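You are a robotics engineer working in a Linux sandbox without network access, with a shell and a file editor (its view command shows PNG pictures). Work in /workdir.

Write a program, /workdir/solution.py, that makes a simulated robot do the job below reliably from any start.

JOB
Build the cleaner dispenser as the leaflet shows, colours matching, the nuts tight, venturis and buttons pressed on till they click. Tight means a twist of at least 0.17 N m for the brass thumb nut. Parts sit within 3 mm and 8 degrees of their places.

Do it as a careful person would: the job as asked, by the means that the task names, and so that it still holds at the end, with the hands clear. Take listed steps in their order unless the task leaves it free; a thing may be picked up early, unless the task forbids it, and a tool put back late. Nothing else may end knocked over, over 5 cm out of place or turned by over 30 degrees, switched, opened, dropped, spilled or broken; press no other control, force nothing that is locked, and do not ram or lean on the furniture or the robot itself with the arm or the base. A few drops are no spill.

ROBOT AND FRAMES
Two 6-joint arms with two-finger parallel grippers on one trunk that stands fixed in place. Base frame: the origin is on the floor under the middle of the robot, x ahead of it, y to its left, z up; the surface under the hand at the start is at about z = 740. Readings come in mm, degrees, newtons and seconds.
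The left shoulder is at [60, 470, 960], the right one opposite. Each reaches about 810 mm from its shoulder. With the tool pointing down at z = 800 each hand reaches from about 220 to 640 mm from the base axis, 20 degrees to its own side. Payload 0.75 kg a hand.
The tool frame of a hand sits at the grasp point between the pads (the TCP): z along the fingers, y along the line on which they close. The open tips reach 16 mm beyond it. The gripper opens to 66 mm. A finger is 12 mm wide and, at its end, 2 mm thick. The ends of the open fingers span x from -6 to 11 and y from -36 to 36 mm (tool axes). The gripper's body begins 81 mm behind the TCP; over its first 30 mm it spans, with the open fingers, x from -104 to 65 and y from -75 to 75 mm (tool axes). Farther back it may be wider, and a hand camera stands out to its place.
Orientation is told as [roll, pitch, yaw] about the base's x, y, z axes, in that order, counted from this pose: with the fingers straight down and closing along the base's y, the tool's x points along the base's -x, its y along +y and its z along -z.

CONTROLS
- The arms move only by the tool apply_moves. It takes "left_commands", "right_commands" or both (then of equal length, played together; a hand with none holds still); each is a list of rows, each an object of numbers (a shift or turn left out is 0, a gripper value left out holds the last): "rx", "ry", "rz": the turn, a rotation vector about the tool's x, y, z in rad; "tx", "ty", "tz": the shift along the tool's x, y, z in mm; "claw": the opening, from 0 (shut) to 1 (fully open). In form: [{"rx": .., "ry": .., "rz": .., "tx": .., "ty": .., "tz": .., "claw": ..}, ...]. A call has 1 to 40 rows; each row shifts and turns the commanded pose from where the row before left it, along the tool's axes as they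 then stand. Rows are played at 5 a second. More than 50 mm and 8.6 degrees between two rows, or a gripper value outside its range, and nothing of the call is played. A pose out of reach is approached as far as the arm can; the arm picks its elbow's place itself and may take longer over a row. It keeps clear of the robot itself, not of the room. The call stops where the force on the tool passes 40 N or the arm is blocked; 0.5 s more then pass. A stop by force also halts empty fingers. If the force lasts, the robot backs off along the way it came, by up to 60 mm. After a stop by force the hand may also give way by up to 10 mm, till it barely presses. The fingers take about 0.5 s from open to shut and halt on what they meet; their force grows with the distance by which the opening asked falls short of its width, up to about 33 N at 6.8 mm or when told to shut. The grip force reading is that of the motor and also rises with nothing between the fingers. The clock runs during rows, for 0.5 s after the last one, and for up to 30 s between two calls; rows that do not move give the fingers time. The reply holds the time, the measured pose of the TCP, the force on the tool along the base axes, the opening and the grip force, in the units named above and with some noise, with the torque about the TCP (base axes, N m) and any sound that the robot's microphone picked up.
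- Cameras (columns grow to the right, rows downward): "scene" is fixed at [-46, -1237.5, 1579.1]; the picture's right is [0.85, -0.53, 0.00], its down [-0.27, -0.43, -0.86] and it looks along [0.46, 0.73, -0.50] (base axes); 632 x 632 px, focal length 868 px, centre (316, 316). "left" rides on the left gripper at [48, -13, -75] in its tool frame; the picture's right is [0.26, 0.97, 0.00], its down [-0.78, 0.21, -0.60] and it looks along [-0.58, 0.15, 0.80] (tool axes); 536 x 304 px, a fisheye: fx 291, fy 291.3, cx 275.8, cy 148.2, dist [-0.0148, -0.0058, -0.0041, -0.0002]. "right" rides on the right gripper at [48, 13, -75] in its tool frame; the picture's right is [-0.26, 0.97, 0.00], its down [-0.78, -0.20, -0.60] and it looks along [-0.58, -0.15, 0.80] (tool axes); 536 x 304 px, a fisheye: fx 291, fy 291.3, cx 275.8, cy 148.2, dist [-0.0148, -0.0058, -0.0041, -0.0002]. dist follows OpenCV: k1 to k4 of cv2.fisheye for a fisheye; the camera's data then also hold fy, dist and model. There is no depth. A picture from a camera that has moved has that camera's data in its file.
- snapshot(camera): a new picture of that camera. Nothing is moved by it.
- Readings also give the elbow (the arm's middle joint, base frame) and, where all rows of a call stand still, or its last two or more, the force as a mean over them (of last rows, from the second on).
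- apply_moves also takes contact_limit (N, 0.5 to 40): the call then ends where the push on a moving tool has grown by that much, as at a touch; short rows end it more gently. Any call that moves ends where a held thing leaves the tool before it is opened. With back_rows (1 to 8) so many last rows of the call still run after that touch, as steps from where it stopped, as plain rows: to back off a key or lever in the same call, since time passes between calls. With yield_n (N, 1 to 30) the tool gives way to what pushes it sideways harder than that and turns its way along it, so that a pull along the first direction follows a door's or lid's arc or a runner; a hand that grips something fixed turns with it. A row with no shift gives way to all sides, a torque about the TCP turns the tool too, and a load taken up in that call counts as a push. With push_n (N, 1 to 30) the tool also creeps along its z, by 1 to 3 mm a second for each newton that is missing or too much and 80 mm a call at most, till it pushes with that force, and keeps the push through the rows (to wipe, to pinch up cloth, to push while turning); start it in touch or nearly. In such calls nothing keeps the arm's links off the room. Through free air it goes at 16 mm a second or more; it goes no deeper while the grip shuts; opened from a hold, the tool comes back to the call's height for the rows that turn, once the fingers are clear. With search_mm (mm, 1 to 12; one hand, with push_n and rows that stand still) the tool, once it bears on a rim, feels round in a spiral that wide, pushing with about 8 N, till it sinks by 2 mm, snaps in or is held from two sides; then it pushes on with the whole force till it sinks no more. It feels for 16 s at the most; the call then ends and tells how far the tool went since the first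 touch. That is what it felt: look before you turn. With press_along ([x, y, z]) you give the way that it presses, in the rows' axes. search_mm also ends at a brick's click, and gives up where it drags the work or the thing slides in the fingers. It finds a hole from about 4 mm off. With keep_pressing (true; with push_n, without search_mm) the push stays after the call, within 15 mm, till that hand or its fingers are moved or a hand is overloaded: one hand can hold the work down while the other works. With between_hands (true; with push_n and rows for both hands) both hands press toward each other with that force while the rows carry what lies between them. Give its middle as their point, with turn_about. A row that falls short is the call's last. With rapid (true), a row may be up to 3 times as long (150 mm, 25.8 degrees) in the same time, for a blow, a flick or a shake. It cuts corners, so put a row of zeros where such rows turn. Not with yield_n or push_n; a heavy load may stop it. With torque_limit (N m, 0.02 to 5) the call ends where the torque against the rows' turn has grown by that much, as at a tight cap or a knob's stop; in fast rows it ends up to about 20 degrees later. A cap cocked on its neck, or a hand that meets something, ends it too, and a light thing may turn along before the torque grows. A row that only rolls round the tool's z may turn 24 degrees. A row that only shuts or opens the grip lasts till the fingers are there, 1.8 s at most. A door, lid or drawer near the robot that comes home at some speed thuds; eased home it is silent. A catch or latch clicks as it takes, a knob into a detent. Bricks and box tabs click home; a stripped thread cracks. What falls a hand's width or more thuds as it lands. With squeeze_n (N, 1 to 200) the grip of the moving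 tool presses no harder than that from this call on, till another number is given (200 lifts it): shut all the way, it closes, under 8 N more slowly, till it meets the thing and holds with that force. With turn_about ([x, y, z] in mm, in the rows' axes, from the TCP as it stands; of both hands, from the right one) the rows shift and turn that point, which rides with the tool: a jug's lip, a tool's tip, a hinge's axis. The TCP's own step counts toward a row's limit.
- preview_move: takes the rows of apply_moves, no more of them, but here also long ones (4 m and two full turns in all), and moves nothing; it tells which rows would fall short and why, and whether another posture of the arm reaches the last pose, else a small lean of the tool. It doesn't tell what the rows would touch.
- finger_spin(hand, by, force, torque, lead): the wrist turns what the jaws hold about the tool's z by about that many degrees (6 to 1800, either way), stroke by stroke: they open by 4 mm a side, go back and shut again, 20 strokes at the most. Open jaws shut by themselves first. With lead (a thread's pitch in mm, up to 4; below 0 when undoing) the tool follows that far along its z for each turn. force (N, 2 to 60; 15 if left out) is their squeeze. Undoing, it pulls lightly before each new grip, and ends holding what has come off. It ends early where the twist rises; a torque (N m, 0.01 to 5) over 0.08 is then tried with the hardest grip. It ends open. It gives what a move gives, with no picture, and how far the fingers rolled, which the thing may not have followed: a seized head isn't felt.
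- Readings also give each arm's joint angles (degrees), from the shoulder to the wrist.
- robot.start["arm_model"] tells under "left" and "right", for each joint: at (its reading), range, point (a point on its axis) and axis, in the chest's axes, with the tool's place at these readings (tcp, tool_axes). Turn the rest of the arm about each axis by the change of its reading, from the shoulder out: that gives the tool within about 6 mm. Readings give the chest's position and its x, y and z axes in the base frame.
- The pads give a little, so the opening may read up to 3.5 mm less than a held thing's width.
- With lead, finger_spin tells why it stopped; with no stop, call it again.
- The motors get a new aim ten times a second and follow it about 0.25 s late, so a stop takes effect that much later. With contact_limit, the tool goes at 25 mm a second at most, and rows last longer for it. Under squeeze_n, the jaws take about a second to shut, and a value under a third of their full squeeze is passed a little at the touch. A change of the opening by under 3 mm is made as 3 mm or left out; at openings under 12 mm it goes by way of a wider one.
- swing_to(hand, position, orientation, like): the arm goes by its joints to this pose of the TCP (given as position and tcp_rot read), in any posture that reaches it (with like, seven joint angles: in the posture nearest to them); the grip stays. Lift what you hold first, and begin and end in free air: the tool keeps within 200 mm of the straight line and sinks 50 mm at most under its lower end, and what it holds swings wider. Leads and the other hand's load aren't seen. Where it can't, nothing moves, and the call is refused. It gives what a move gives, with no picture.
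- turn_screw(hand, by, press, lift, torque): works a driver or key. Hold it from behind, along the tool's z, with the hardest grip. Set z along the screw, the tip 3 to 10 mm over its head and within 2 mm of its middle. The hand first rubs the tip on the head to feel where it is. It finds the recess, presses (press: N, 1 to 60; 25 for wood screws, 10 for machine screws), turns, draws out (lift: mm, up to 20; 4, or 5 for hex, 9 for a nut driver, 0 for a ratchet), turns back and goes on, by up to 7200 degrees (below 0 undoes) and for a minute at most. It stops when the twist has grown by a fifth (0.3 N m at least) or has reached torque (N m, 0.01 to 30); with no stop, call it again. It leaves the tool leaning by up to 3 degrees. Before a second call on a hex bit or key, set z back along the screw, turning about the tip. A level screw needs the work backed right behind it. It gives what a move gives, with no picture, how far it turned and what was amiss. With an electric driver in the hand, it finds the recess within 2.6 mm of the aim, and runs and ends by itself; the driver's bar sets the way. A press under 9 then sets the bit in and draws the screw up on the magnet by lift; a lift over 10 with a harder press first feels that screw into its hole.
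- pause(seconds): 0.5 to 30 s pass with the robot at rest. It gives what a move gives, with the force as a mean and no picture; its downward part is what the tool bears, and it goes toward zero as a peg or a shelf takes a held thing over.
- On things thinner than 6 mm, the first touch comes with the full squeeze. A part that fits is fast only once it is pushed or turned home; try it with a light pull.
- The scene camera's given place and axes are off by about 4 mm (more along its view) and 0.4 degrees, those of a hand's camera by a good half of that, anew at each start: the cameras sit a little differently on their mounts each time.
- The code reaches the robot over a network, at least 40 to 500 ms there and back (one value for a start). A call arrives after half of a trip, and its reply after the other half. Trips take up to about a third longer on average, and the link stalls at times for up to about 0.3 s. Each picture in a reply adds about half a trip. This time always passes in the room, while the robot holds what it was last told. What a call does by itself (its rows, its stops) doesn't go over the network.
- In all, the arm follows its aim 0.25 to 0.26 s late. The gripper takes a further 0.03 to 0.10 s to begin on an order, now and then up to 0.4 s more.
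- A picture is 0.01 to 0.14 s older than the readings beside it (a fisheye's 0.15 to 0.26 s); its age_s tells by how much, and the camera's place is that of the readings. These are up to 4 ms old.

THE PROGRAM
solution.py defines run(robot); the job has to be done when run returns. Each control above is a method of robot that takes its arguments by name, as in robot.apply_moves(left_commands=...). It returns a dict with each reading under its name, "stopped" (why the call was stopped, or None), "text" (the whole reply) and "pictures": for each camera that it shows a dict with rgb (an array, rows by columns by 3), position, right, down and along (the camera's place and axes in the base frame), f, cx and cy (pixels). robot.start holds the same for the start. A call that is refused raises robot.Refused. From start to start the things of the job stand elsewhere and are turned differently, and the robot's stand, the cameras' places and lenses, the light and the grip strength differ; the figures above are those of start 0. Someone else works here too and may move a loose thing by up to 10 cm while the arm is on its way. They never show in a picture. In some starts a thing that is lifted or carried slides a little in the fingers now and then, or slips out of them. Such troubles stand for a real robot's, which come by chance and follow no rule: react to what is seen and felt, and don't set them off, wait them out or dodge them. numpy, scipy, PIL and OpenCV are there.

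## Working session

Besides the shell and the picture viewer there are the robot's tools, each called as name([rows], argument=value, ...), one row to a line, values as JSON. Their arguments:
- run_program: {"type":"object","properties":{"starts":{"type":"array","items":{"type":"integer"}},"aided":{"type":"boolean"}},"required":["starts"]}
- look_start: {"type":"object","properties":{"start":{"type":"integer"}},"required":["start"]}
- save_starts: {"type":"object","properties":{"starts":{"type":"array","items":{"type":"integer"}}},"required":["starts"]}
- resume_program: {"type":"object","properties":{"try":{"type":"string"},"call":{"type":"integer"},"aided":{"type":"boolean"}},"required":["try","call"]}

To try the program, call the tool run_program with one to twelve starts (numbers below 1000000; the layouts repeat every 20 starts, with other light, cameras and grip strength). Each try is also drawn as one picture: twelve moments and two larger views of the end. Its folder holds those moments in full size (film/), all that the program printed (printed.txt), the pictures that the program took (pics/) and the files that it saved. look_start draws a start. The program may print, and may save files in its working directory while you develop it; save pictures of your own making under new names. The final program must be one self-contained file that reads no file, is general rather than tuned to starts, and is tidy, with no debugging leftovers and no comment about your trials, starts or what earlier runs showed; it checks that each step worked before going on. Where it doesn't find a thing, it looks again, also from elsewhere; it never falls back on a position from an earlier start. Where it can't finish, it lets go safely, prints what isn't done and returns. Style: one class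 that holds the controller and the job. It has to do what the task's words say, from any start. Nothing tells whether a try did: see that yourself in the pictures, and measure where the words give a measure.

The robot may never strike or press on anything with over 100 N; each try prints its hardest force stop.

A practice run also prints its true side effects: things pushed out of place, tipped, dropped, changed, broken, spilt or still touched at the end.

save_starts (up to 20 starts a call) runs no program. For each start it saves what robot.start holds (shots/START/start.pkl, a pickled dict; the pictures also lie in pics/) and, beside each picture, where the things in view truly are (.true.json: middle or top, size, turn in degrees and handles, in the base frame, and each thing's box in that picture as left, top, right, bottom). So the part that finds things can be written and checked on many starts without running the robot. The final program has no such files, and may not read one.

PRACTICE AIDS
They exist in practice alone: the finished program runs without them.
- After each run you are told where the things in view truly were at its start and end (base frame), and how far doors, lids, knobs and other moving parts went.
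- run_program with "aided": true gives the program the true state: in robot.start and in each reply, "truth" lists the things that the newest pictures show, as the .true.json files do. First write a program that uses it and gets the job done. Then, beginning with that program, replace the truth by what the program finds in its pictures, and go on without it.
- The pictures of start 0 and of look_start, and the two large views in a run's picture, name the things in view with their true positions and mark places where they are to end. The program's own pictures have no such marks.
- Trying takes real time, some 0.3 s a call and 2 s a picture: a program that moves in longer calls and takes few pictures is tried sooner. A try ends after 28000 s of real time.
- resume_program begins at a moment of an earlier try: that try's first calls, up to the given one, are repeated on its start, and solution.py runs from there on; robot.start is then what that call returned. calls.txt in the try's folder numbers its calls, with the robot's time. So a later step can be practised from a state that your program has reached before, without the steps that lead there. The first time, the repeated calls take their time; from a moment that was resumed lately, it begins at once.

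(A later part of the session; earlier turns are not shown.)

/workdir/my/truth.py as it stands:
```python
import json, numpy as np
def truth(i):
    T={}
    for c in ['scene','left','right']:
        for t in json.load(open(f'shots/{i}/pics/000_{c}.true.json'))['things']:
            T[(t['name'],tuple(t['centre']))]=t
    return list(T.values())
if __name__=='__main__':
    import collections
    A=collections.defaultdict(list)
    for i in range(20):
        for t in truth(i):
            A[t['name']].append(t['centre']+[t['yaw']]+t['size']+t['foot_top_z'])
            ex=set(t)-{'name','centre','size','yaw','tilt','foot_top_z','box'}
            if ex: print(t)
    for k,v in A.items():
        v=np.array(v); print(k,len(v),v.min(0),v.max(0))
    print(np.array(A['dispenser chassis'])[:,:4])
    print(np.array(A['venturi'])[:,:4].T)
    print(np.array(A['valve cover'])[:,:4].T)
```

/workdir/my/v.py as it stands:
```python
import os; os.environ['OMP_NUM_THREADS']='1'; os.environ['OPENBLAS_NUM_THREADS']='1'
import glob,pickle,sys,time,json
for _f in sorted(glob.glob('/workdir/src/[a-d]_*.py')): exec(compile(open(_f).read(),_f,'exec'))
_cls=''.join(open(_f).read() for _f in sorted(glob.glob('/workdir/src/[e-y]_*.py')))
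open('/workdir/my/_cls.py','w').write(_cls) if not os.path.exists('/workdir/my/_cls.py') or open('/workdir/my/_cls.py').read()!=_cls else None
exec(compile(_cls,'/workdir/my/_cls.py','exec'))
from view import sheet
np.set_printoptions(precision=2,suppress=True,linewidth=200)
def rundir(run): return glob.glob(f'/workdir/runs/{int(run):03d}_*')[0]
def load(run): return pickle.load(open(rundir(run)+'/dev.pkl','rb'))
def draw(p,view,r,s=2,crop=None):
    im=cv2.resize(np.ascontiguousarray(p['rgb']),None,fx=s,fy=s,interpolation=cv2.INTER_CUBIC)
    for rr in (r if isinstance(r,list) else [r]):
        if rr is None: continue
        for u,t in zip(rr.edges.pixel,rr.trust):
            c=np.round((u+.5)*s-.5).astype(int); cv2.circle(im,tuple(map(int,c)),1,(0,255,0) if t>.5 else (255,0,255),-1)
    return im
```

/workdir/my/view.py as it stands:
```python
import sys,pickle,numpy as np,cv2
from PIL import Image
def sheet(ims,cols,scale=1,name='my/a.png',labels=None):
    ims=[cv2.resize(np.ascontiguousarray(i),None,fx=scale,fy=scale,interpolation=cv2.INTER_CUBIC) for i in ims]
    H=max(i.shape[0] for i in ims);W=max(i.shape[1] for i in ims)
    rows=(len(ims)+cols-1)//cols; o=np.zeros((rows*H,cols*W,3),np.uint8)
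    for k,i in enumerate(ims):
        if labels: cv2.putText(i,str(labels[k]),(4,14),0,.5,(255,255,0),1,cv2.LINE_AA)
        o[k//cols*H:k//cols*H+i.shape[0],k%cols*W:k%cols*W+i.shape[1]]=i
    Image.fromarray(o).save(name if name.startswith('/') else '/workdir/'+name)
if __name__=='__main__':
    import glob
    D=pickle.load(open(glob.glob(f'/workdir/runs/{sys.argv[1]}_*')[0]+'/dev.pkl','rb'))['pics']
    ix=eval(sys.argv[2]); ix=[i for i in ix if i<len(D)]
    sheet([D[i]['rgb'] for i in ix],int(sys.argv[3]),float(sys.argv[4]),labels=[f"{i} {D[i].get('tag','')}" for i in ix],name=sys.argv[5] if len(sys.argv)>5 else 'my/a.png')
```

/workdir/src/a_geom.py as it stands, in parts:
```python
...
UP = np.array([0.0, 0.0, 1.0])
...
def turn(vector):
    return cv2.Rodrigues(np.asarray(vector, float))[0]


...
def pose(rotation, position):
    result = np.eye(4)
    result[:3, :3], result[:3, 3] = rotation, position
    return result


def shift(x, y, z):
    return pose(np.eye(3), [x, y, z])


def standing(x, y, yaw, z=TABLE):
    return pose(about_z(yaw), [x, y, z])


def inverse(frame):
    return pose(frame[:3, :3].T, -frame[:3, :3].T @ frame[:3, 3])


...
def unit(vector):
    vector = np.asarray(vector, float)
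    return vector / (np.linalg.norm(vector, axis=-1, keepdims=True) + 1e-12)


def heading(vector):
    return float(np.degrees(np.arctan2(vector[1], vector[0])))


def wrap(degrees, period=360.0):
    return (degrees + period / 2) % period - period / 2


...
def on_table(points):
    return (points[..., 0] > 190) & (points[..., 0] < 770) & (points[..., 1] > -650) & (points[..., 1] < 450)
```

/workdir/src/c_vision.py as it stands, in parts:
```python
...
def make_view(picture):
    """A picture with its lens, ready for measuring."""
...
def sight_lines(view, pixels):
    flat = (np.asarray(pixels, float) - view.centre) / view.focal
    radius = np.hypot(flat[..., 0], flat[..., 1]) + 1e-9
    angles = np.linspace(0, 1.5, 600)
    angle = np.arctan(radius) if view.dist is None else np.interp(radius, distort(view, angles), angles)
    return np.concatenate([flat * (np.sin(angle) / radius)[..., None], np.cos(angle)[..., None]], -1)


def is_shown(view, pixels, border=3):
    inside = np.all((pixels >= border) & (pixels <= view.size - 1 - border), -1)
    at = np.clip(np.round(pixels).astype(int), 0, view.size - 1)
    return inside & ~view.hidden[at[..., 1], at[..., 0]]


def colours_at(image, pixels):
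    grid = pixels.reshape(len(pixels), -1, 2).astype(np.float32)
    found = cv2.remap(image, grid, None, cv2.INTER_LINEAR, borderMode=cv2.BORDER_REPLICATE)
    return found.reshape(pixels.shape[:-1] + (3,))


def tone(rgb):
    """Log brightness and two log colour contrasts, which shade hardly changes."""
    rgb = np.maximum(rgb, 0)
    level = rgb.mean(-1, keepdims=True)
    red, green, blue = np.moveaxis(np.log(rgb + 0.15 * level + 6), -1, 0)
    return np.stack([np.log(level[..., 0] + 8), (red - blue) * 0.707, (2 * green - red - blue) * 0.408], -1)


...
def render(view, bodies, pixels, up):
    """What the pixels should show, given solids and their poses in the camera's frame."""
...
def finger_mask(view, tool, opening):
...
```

View /workdir/my/a.png

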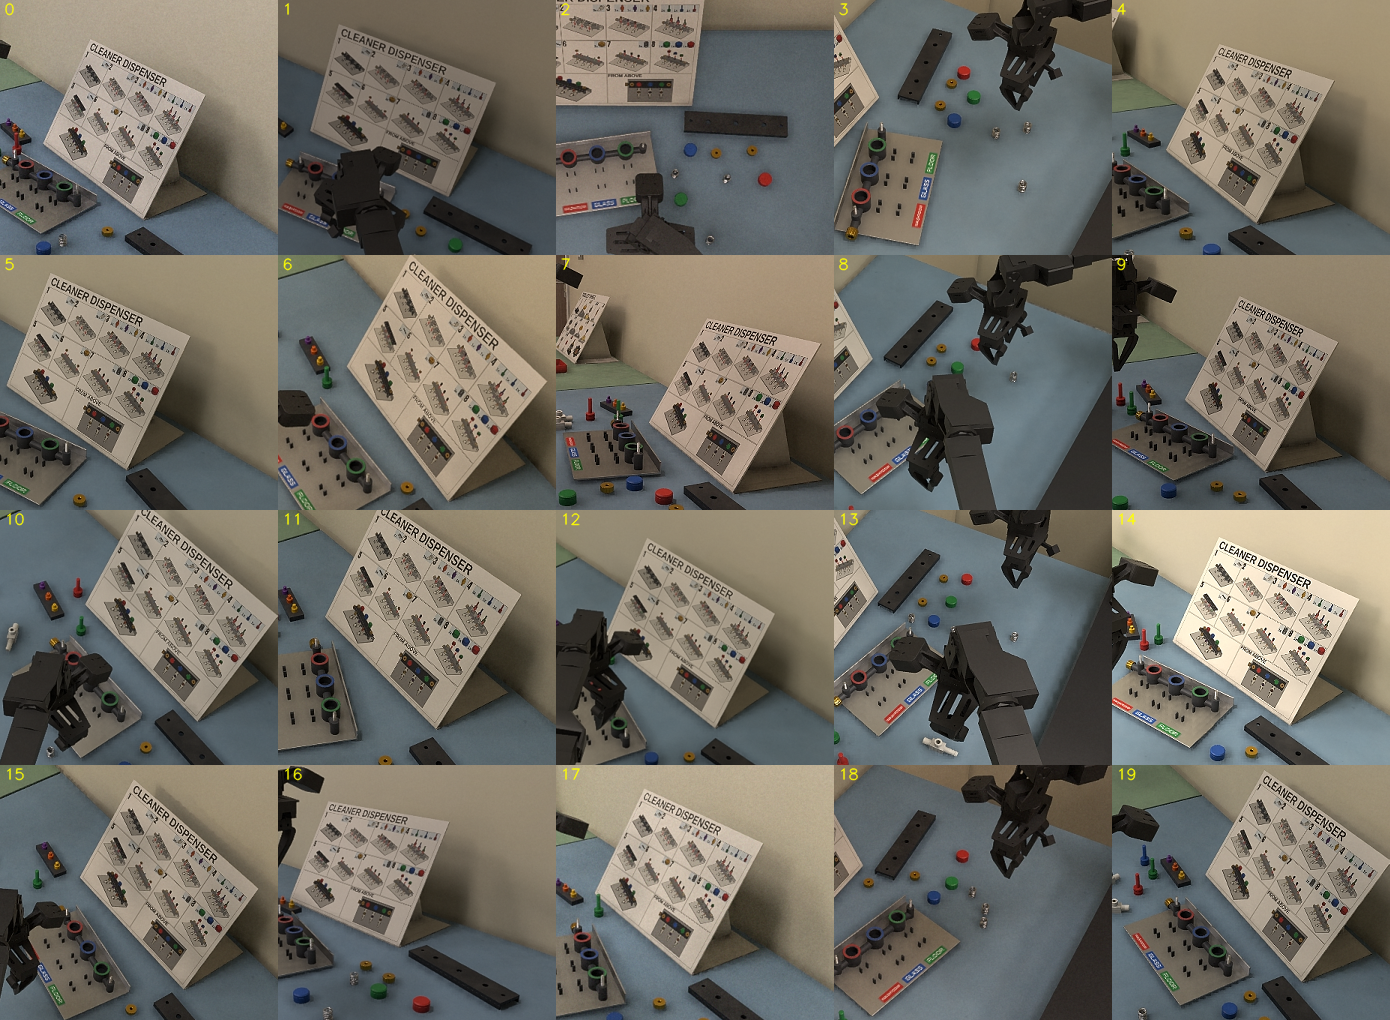

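```bash
cd /workdir; cat > my/t20.py <<'E'
from v import *
from truth import truth
ims=[];lab=[]
sift=cv2.SIFT_create()
def gray(rgb): 
    g=cv2.cvtColor(cv2.resize(rgb,None,fx=2,fy=2,interpolation=cv2.INTER_CUBIC),cv2.COLOR_RGB2GRAY); return cv2.normalize(g,None,0,255,cv2.NORM_MINMAX)
ref=pickle.load(open('shots/0/start.pkl','rb'))['pictures']['scene']['rgb']
cor=np.float32([[350,152],[504,225],[422,391],[288,288]]); 
H0=cv2.getPerspectiveTransform(cor,np.float32([[0,0],[400,0],[400,320],[0,320]])); R=cv2.warpPerspective(ref,H0,(400,320),flags=cv2.INTER_CUBIC)
m=np.zeros((1264,1264),np.uint8); cv2.fillConvexPoly(m,(cor*2).astype(np.int32),255)
k0,d0=sift.detectAndCompute(gray(ref),m)
for i in range(20):
    S=pickle.load(open(f'shots/{i}/start.pkl','rb')); p=S['pictures']['scene']; v=make_view(p); rgb=p['rgb']
    k,d=sift.detectAndCompute(gray(rgb),None); ms=[a for a,b in cv2.BFMatcher().knnMatch(d0,d,k=2) if a.distance<.8*b.distance]
    if len(ms)<8: continue
    H,inl=cv2.findHomography(np.float32([k0[a.queryIdx].pt for a in ms])/2,np.float32([k[a.trainIdx].pt for a in ms])/2,cv2.RANSAC,1.5)
    if H is None or inl.sum()<14: continue
    c=cv2.perspectiveTransform(cor[None],H)[0]; L=sight_lines(v,c)@v.read[:3,:3].T; o=v.read[:3,3]
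    B=o+L[2:]*((740-o[2])/L[2:,2:]); d=unit(B[1]-B[0]); 
    # top: same coordinate along d as bottom
    T=[o+L[0]*((B[1]-o)@d/(L[0]@d)),o+L[1]*((B[0]-o)@d/(L[1]@d))]
    ch=[t for t in truth(i) if 'chassis' in t['name']][0]
    print(i,inl.sum(),B[:,:2].round(0).tolist(),np.round(T).tolist(),ch['centre'][:2])
    w=cv2.warpPerspective(rgb,H0@np.linalg.inv(H),(400,320),flags=cv2.INTER_CUBIC); w=np.clip(w*(220/np.percentile(w,90,axis=(0,1))),0,255).astype(np.uint8)
    ims.append(np.vstack([w[35:130,195:400],w[215:310,150:355]])); lab.append(i)
sheet(ims,5,1.3,labels=lab)
E
python3 my/t20.py
```

```text
0 2337 [[734.0, -321.0], [726.0, 110.0]] [[873.0, 112.0, 1000.0], [880.0, -318.0, 1007.0]] [560.0, -93.0]
1 195 [[716.0, -247.0], [714.0, 180.0]] [[861.0, 181.0, 998.0], [839.0, -246.0, 1022.0]] [553.0, 7.0]
2 91 [[711.0, -249.0], [716.0, 181.0]] [[872.0, 179.0, 990.0], [889.0, -251.0, 963.0]] [536.0, -5.0]
3 138 [[739.0, -256.0], [741.0, 178.0]] [[894.0, 177.0, 996.0], [897.0, -257.0, 1001.0]] [559.0, -23.0]
4 378 [[731.0, -222.0], [729.0, 207.0]] [[876.0, 208.0, 998.0], [878.0, -222.0, 1003.0]] [520.0, -13.0]
5 411 [[720.0, -222.0], [727.0, 213.0]] [[878.0, 210.0, 999.0], [869.0, -225.0, 1004.0]] [563.0, -31.0]
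6 266 [[728.0, -254.0], [732.0, 176.0]] [[880.0, 175.0, 999.0], [874.0, -255.0, 1008.0]] [544.0, -44.0]
7 227 [[720.0, -357.0], [729.0, 71.0]] [[877.0, 68.0, 996.0], [869.0, -360.0, 1002.0]] [562.0, -93.0]
8 122 [[706.0, -230.0], [723.0, 194.0]] [[871.0, 188.0, 997.0], [861.0, -236.0, 996.0]] [563.0, -21.0]
9 328 [[728.0, -286.0], [743.0, 150.0]] [[891.0, 144.0, 999.0], [876.0, -292.0, 1004.0]] [568.0, -96.0]
10 189 [[723.0, -242.0], [728.0, 186.0]] [[875.0, 185.0, 998.0], [867.0, -243.0, 1009.0]] [534.0, -23.0]
11 296 [[725.0, -221.0], [728.0, 211.0]] [[878.0, 210.0, 998.0], [871.0, -223.0, 1007.0]] [551.0, -1.0]
12 261 [[711.0, -240.0], [723.0, 182.0]] [[866.0, 177.0, 997.0], [853.0, -244.0, 1005.0]] [510.0, -9.0]
13 138 [[722.0, -255.0], [719.0, 168.0]] [[869.0, 169.0, 994.0], [875.0, -254.0, 998.0]] [546.0, -12.0]
14 359 [[720.0, -247.0], [719.0, 187.0]] [[870.0, 187.0, 997.0], [867.0, -247.0, 1003.0]] [545.0, -18.0]
15 217 [[725.0, -228.0], [732.0, 203.0]] [[883.0, 200.0, 995.0], [873.0, -230.0, 1004.0]] [553.0, -18.0]
16 268 [[721.0, -194.0], [726.0, 235.0]] [[873.0, 233.0, 998.0], [864.0, -196.0, 1003.0]] [506.0, -6.0]
17 358 [[724.0, -200.0], [729.0, 231.0]] [[878.0, 229.0, 998.0], [873.0, -202.0, 1003.0]] [507.0, -54.0]
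18 139 [[731.0, -224.0], [734.0, 197.0]] [[881.0, 196.0, 997.0], [884.0, -225.0, 996.0]] [527.0, -26.0]
19 398 [[739.0, -228.0], [745.0, 203.0]] [[893.0, 201.0, 998.0], [885.0, -230.0, 1004.0]] [546.0, -32.0]
```

View /workdir/my/a.png

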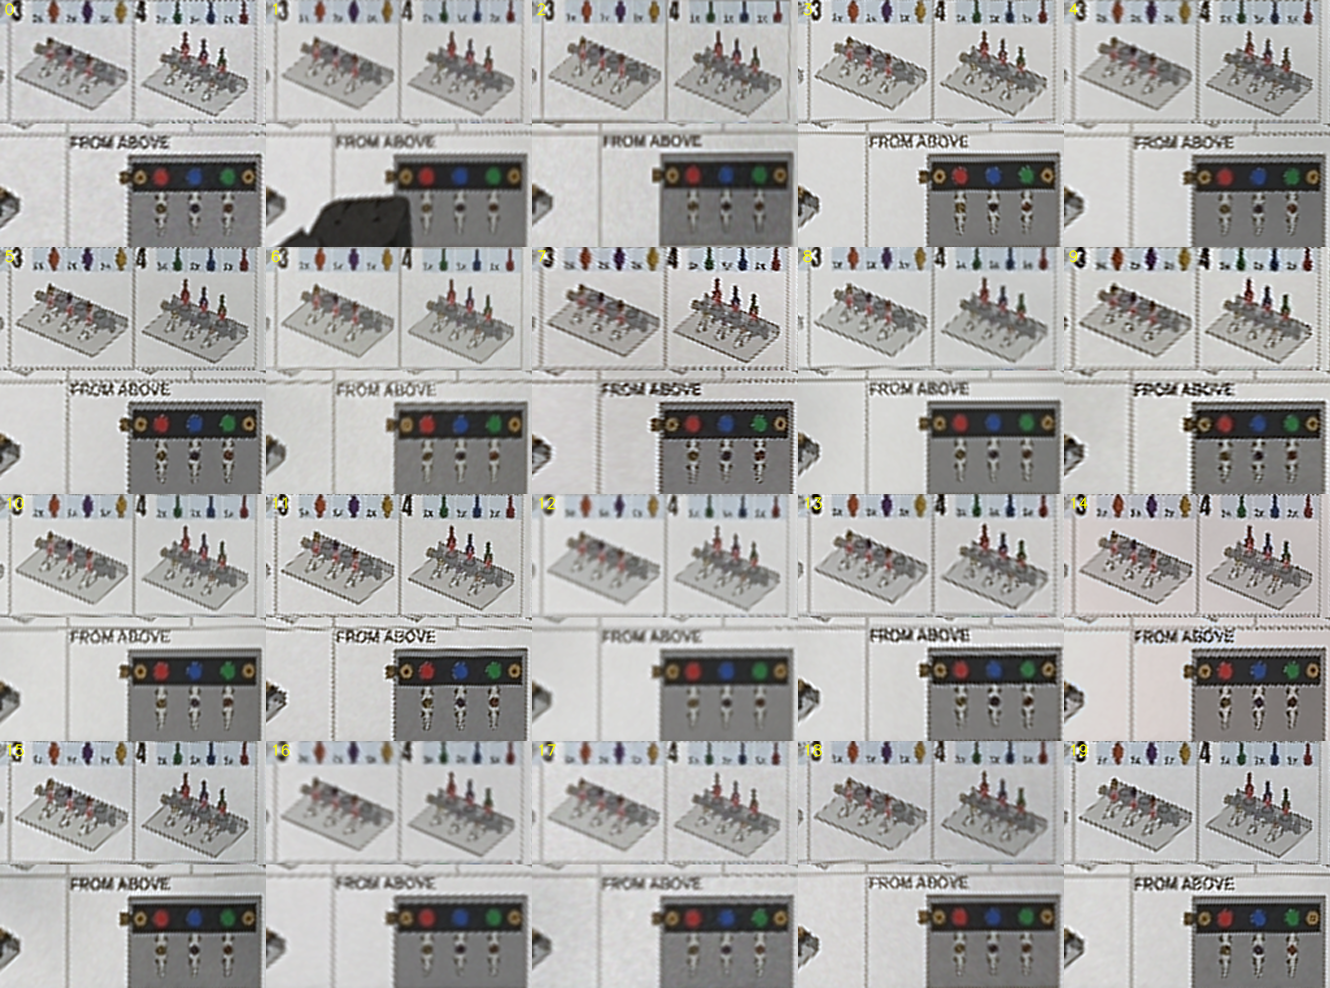

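```bash
cd /workdir
cat > src/b_parts.py <<'E'
# ---------------------------------------------------------------- the parts, in mm, standing on z = 0

COLOURS = {
    "table": (112, 134, 148), "steel": (142, 134, 120), "wall": (95, 90, 85), "stud": (190, 185, 175),
    "grey": (66, 64, 62), "hole": (20, 20, 20), "black": (50, 47, 45), "white": (200, 192, 180),
    "brass": (160, 112, 35), "red": (172, 48, 38), "blue": (48, 82, 150), "green": (52, 120, 60),
    "yellow": (205, 155, 30), "purple": (105, 48, 135), "orange": (200, 85, 28), "wire": (150, 148, 142),
    "port": (95, 88, 80)}
CHANNELS = [(-68.0, "red", "yellow"), (0.0, "blue", "purple"), (68.0, "green", "orange")]
STUDS = (-110.0, 110.0)
VALVE_ROW, LABEL_ROW, VENTURI_ROW = 47.0, -69.9, -8.7
PLATE_TOP, VALVE_TOP = 9.0, 41.0


def block(colour, x, y, z, drawn=True):
    return np.mean([x, y, z], 1), np.ptp([x, y, z], axis=1) / 2, (0, 0, 0), COLOURS[colour], drawn


def rod(colour, radius, span, at=(0, 0), axis=2, drawn=True):
    return (np.insert(np.array(at, float), axis, np.mean(span)), np.insert([radius * 1.0] * 2, axis, np.ptp(span) / 2),
            np.arange(3) != axis, COLOURS[colour], drawn)


def spot(colour, radius, z, at=(0, 0), layer=1):
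    return rod(colour, radius, (z, z + 0.02 * layer), at)


def corners_of(centre, half, across):
    if not across.any():
        return centre + half * np.array(list(product((-1, 1), repeat=3)))
    ring = np.linspace(0, 2 * np.pi, 12, endpoint=False)
    rims = [np.insert(np.c_[np.cos(ring), np.sin(ring)], np.argmin(across), end, 1) for end in (-1, 1)]
    return centre + half * np.vstack(rims)


def make_solid(pieces):
    centre, half, across, colour, drawn = (np.array(column) for column in zip(*pieces))
    low, high = (centre - half).min(0), (centre + half).max(0)
    across = across.astype(bool)
    return SimpleNamespace(centre=centre, half=half, across=across, round=across.any(1),
                           radius=(half * across).max(1), colour=colour.astype(float), drawn=drawn,
                           low=low, high=high, middle=(low + high) / 2, extent=np.linalg.norm(high - low) / 2,
                           hulls=[corners_of(*piece) for piece in zip(centre, half, across) if piece[1].min() > 0.2])


def chassis_pieces():
    pieces = [block("steel", (-135, 135), (-83, 87), (6, PLATE_TOP), False),
              block("wall", (-135, 135), (84.5, 87), (PLATE_TOP, 30), False),
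              rod("grey", 7.9, (-135.5, 110), (VALVE_ROW, 19), 0), rod("brass", 11, (-151, -135.5), (VALVE_ROW, 19), 0)]
    for x, colour, _ in CHANNELS:
        at = (x, VALVE_ROW)
        pieces += [rod("grey", 19, (PLATE_TOP, VALVE_TOP), at), spot(colour, 18.5, VALVE_TOP, at),
                   spot("grey", 14.6, VALVE_TOP, at, 2), spot("hole", 12.5, VALVE_TOP, at, 3),
                   block(colour, (x - 28.65, x + 28.65), (LABEL_ROW - 9, LABEL_ROW + 9), (PLATE_TOP, PLATE_TOP + 0.05))]
        for (y, gap), side in product(((11.2, 7.6), (-28.7, 6.7)), (-1, 1)):
            pieces.append(block("black", (x + side * gap, x + side * (gap + 3)), (y - 3.25, y + 3.25), (PLATE_TOP, 24)))
    for x in STUDS:
        pieces += [rod("grey", 8.7, (PLATE_TOP, VALVE_TOP), (x, VALVE_ROW)), rod("stud", 2.95, (VALVE_TOP, 60), (x, VALVE_ROW))]
    return pieces


def pieces_of(kind, colour):
    return chassis_pieces() if kind == "chassis" else {
        "venturi": [block(colour, (-9.9, 9.9), (-15.8, 15.8), (0.7, 20)), rod(colour, 8.45, (20, 32)), spot("port", 4.3, 32),
                    rod(colour, 6.95, (15.8, 33.5), (0, 10.5), 1), rod(colour, 5.8, (-47, -15.8), (0, 10.5), 1)],
        "tip": [rod(colour, 3.9, (0, 12)), rod(colour, 7.5, (12.2, 22)), rod(colour, 3.9, (22, 31))],
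        "piston": [rod(colour, 12, (0.5, 18.5)), rod(colour, 4.8, (18.5, 59.3))],
        "cover": [block(colour, (-125.8, 125.8), (-25.9, 25.9), (0, 14.5))]
                 + [spot("hole", 5.5, 14.5, (x, 0)) for x, _, _ in CHANNELS] + [spot("hole", 3.45, 14.5, (x, 0)) for x in STUDS],
        "nut": [rod(colour, 6.5, (0, 4), drawn=False), rod(colour, 12, (4, 13.6)), spot("hole", 3.4, 13.6)],
        "spring": [rod(colour, 8.2, (0, 21.5))],
        "button": [rod(colour, 15, (0.5, 8)), rod(colour, 15.35, (8, 16.6))],
        "rack": [block(colour, (-60, 60), (-18, 18), (0, 15))]}[kind]


def lying(degrees, axis, height):
    return pose(turn(np.eye(3)[axis] * np.radians(degrees)), height * UP)


ROUND_KINDS = ("tip", "piston", "nut", "spring", "button")
TUMBLED = {
    "venturi": [lying(90, 1, 10), lying(-90, 1, 10)], "tip": [lying(90, 1, 7.5)], "piston": [lying(90, 1, 12)],
    "spring": [lying(90, 1, 8.2)], "button": [lying(90, 1, 15.3), lying(180, 1, 17.5)],
    "nut": [lying(90, 1, 12), lying(180, 1, 14)]}
SLOT_DEPTH = 3.0

FINGER_CONTOUR = [(16.92, 19.7, -25), (8.64, 0.37, 17.6), (-1.35, 0, 16.55), (-21.53, 5.54, -40)]
FINGER_HULLS = [
    FINGER_CONTOUR + [(-25, 7, -60), (19.6, 26, -40), (19.6, 5, -39), (10, 12, -70)],
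    [(x, y, z) for y in (5, 25) for x, z in ((20, -39), (26, -42), (29.5, -48), (29, -54), (21, -60), (19, -80), (0, -80))]]


E
sed -i '1s/.*/from itertools import product\nfrom types import SimpleNamespace/' src/a_geom.py
cat > my/t21.py <<'E'
from v import *
D=load(18)['pics']
for p in D: p['C']=shift(0,0,3)@p['C']
L=[('venturi','white',standing(x,y,a)@shift(0,7,0)) for x,y,a in ((359,134,-51),(462,236,-111),(503,306,-84))]+[('piston',c,standing(x,y,0)) for c,x,y in [('red',558,241),('blue',611,349),('green',618,216)]]+[('button',c,standing(x,y,0)) for c,x,y in [('red',510,-384),('blue',597,-285),('green',420,-221)]]+[('nut','brass',standing(x,y,0)) for x,y in [(585,-210),(599,-371)]]+[('spring','wire',standing(x,y,0)) for x,y in [(463,-244),(376,-225),(384,-339)]]+[('cover','black',standing(693,-371,-82)),('rack','black',standing(699,296,99))]+[('tip',c,standing(x,y,0,743)) for c,x,y in [('yellow',705,256),('orange',699,296),('purple',693,335)]]+[('chassis',None,standing(520,-13,-81)@shift(8,-2,0))]
SL=[make_solid(pieces_of(k,c)) for k,c,_ in L]
if __name__=='__main__':
  acc={}
  for p in D[::2]:
    v=make_view(p); v.hidden=finger_mask(v,inverse(p['mount']),p['opening'])
    px=np.mgrid[4:532:2,4:300:2].reshape(2,-1).T.astype(float); px=px[is_shown(v,px)]
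    _,lab,_=render(v,[(s,inverse(p['C'])@l[2]) for s,l in zip(SL,L)],px,UP)
    ln=sight_lines(v,px)@p['C'][:3,:3].T; g=p['C'][:3,3]+ln*(p['C'][2,3]-740)/np.maximum(-ln[:,2:],1e-3)
    t=tone(colours_at(v.rgb,px))-p['balance']
    for k,l in enumerate(L[:-1]): acc.setdefault((l[0],l[1]),[]).append(t[lab//1000==k])
    acc.setdefault(('table',p['cam']),[]).append(t[(lab<0)&on_table(g)&(g[:,0]<700)])
  for k,a in acc.items():
    a=np.vstack(a); print(k,len(a),np.percentile(a,[5,25,50,75,95],axis=0).T.round(2).tolist(),tone(np.array(COLOURS.get(k[1],COLOURS['table']))))
E
python3 my/t21.py
```

```text
('venturi', 'white') 6613 [[4.52, 4.93, 5.13, 5.28, 5.43], [-0.05, -0.0, 0.02, 0.04, 0.06], [0.01, 0.02, 0.02, 0.02, 0.03]] [5.29 0.06 0.01]
('piston', 'red') 1971 [[3.88, 4.16, 4.35, 4.52, 4.66], [0.04, 0.56, 0.69, 0.76, 0.85], [-0.42, -0.38, -0.35, -0.31, -0.08]] [ 4.54  0.86 -0.36]
('piston', 'blue') 1654 [[3.88, 4.13, 4.29, 4.43, 4.7], [-0.82, -0.75, -0.67, -0.58, -0.28], [-0.05, -0.04, -0.02, -0.01, 0.01]] [ 4.62 -0.65 -0.04]
('piston', 'green') 2245 [[3.78, 4.06, 4.21, 4.43, 4.67], [-0.25, -0.22, -0.19, -0.16, -0.1], [0.12, 0.42, 0.51, 0.55, 0.6]] [ 4.45 -0.08  0.51]
('button', 'red') 1858 [[4.12, 4.46, 4.55, 4.83, 4.89], [0.21, 0.66, 0.73, 0.77, 0.81], [-0.4, -0.36, -0.35, -0.32, -0.17]] [ 4.54  0.86 -0.36]
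('button', 'blue') 1882 [[4.04, 4.31, 4.64, 4.7, 4.77], [-0.77, -0.68, -0.64, -0.55, -0.33], [-0.06, -0.04, -0.04, -0.02, -0.0]] [ 4.62 -0.65 -0.04]
('button', 'green') 1298 [[3.86, 4.18, 4.27, 4.4, 4.57], [-0.24, -0.18, -0.12, -0.11, -0.09], [0.26, 0.46, 0.52, 0.53, 0.55]] [ 4.45 -0.08  0.51]
('nut', 'brass') 2925 [[4.0, 4.26, 4.52, 4.66, 4.8], [0.02, 0.46, 0.69, 0.82, 0.91], [0.06, 0.17, 0.25, 0.29, 0.32]] [4.7  0.83 0.23]
('spring', 'wire') 1815 [[4.1, 4.46, 4.64, 4.8, 5.04], [-0.16, -0.07, -0.03, -0.0, 0.04], [0.0, 0.01, 0.02, 0.03, 0.04]] [5.04 0.03 0.01]
('cover', 'black') 26900 [[3.63, 3.96, 4.15, 4.28, 4.43], [-0.17, -0.03, 0.02, 0.05, 0.08], [-0.0, 0.01, 0.02, 0.03, 0.04]] [ 4.01  0.06 -0.01]
('rack', 'black') 7257 [[3.72, 4.11, 4.26, 4.35, 4.57], [-0.17, -0.09, 0.0, 0.02, 0.09], [-0.02, -0.0, 0.01, 0.01, 0.03]] [ 4.01  0.06 -0.01]
('tip', 'yellow') 547 [[4.21, 4.48, 4.72, 4.9, 5.11], [0.37, 0.75, 1.05, 1.34, 1.45], [0.11, 0.29, 0.43, 0.59, 0.65]] [4.93 1.01 0.38]
('tip', 'orange') 640 [[4.09, 4.29, 4.54, 4.68, 4.93], [0.32, 0.81, 1.05, 1.29, 1.41], [-0.04, 0.01, 0.07, 0.16, 0.22]] [4.72 1.06 0.01]
('tip', 'purple') 625 [[4.08, 4.31, 4.45, 4.6, 4.81], [-0.18, -0.16, -0.15, -0.12, -0.08], [-0.51, -0.48, -0.42, -0.35, -0.2]] [ 4.64 -0.15 -0.58]
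('table', 'left') 125840 [[4.62, 4.84, 4.93, 5.02, 5.12], [-0.18, -0.17, -0.17, -0.16, -0.14], [0.02, 0.02, 0.03, 0.03, 0.04]] [ 4.94 -0.16  0.03]
('table', 'right') 182703 [[4.65, 4.85, 4.93, 5.01, 5.14], [-0.19, -0.17, -0.17, -0.16, -0.14], [0.02, 0.02, 0.03, 0.03, 0.04]] [ 4.94 -0.16  0.03]
```

```bash
cd /workdir; cat > my/t22.py <<'E'
from v import *
out={}
for i in range(20):
  S=pickle.load(open(f'shots/{i}/start.pkl','rb'))
  for cam in ('left','right','scene'):
    p=S['pictures'][cam]; v=make_view(p); T=json.load(open(f'shots/{i}/pics/000_{cam}.true.json'))['things']
    px=np.mgrid[4:v.size[0]-4:6,4:v.size[1]-4:6].reshape(2,-1).T.astype(float)
    ln=sight_lines(v,px)@v.read[:3,:3].T; g=v.read[:3,3]+ln*(v.read[2,3]-740)/np.maximum(-ln[:,2:],1e-3)
    t=tone(colours_at(v.rgb,px[on_table(g)])) if on_table(g).sum()>50 else None
    if t is None: continue
    t=t[t[:,0]>np.percentile(t[:,0],40)]; t=t[t[:,1]<np.percentile(t[:,1],50)]
    bal=np.median(t,0)-np.array([4.93,-.175,.025]); TT=tone(v.rgb)-bal
    for th in T:
        n=th['name']; l,tp,r,b=[int(x) for x in th['box']]; w=TT[max(tp,0):b,max(l,0):r].reshape(-1,3)
        if len(w)<60: continue
        c=n.split()[0]
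        if c in COLOURS:
            ref=tone(np.array(COLOURS[c]))[1:]-.02; d=w[:,1:]-.02; m=np.linalg.norm(d,axis=1); h=np.degrees(np.arctan2(d[:,1],d[:,0]))
            ok=(m>.35)&(np.abs(wrap(h-heading(ref)))<25)
            if ok.sum()>25: out.setdefault(c,[]).append([np.median(wrap(h[ok]-heading(ref)))+heading(ref),np.median(m[ok]),np.median(w[ok,0])])
        elif c in('venturi','valve','return'):
            ok=(w[:,1]>-.09)&(w[:,1]<.2)&((w[:,0]>4.6) if c=='venturi' else w[:,0]>0)
            if ok.sum()>25: out.setdefault(c,[]).append(np.median(w[ok],0))
    out.setdefault('bal',[]).append(bal)
for k,a in out.items(): print(k,len(a),np.percentile(a,[0,10,50,90,100],axis=0).T.round(2).tolist())
E
python3 my/t22.py
```

```text
Traceback (most recent call last):
  File "/workdir/my/t22.py", line 14, in <module>
    n=th['name']; l,tp,r,b=[int(x) for x in th['box']]; w=TT[max(tp,0):b,max(l,0):r].reshape(-1,3)
                                            ~~^^^^^^^
KeyError: 'box'
```

```bash
cd /workdir; sed -i "s/    for th in T:/    for th in [x for x in T if 'box' in x]:/" my/t22.py; python3 my/t22.py
```

```text
red 75 [[-34.06, -31.71, -30.19, -27.4, -26.72], [0.46, 0.66, 0.75, 0.81, 0.85], [3.76, 4.15, 4.39, 4.61, 4.68]]
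yellow 30 [[17.68, 18.24, 19.1, 21.73, 22.17], [0.62, 0.65, 0.74, 0.83, 0.89], [4.42, 4.52, 4.61, 4.69, 4.7]]
return 136 [[3.49, 4.55, 4.69, 4.8, 5.23], [-0.06, -0.04, -0.02, 0.0, 0.05], [0.01, 0.01, 0.01, 0.02, 0.03]]
blue 71 [[-177.07, -175.76, -174.89, -174.15, -173.08], [0.46, 0.63, 0.66, 0.69, 0.72], [3.95, 4.15, 4.41, 4.55, 4.64]]
purple 31 [[-114.15, -113.31, -111.37, -108.97, -107.78], [0.42, 0.43, 0.45, 0.48, 0.49], [3.93, 4.1, 4.3, 4.43, 4.51]]
green 35 [[105.15, 113.15, 114.81, 115.94, 116.83], [0.42, 0.48, 0.52, 0.54, 0.56], [3.86, 3.94, 4.17, 4.29, 4.34]]
orange 32 [[-7.87, -6.78, -3.53, -1.05, 0.69], [0.52, 0.61, 0.72, 0.81, 0.85], [4.12, 4.28, 4.42, 4.51, 4.56]]
venturi 137 [[4.71, 4.9, 5.07, 5.2, 5.32], [-0.05, -0.02, 0.01, 0.02, 0.05], [0.01, 0.01, 0.02, 0.02, 0.12]]
bal 60 [[-0.49, -0.21, 0.08, 0.27, 0.37], [0.01, 0.04, 0.07, 0.1, 0.16], [-0.03, -0.02, -0.0, 0.01, 0.01]]
valve 44 [[3.64, 4.01, 4.07, 4.11, 4.14], [-0.01, 0.01, 0.02, 0.03, 0.04], [0.01, 0.01, 0.01, 0.01, 0.02]]
```

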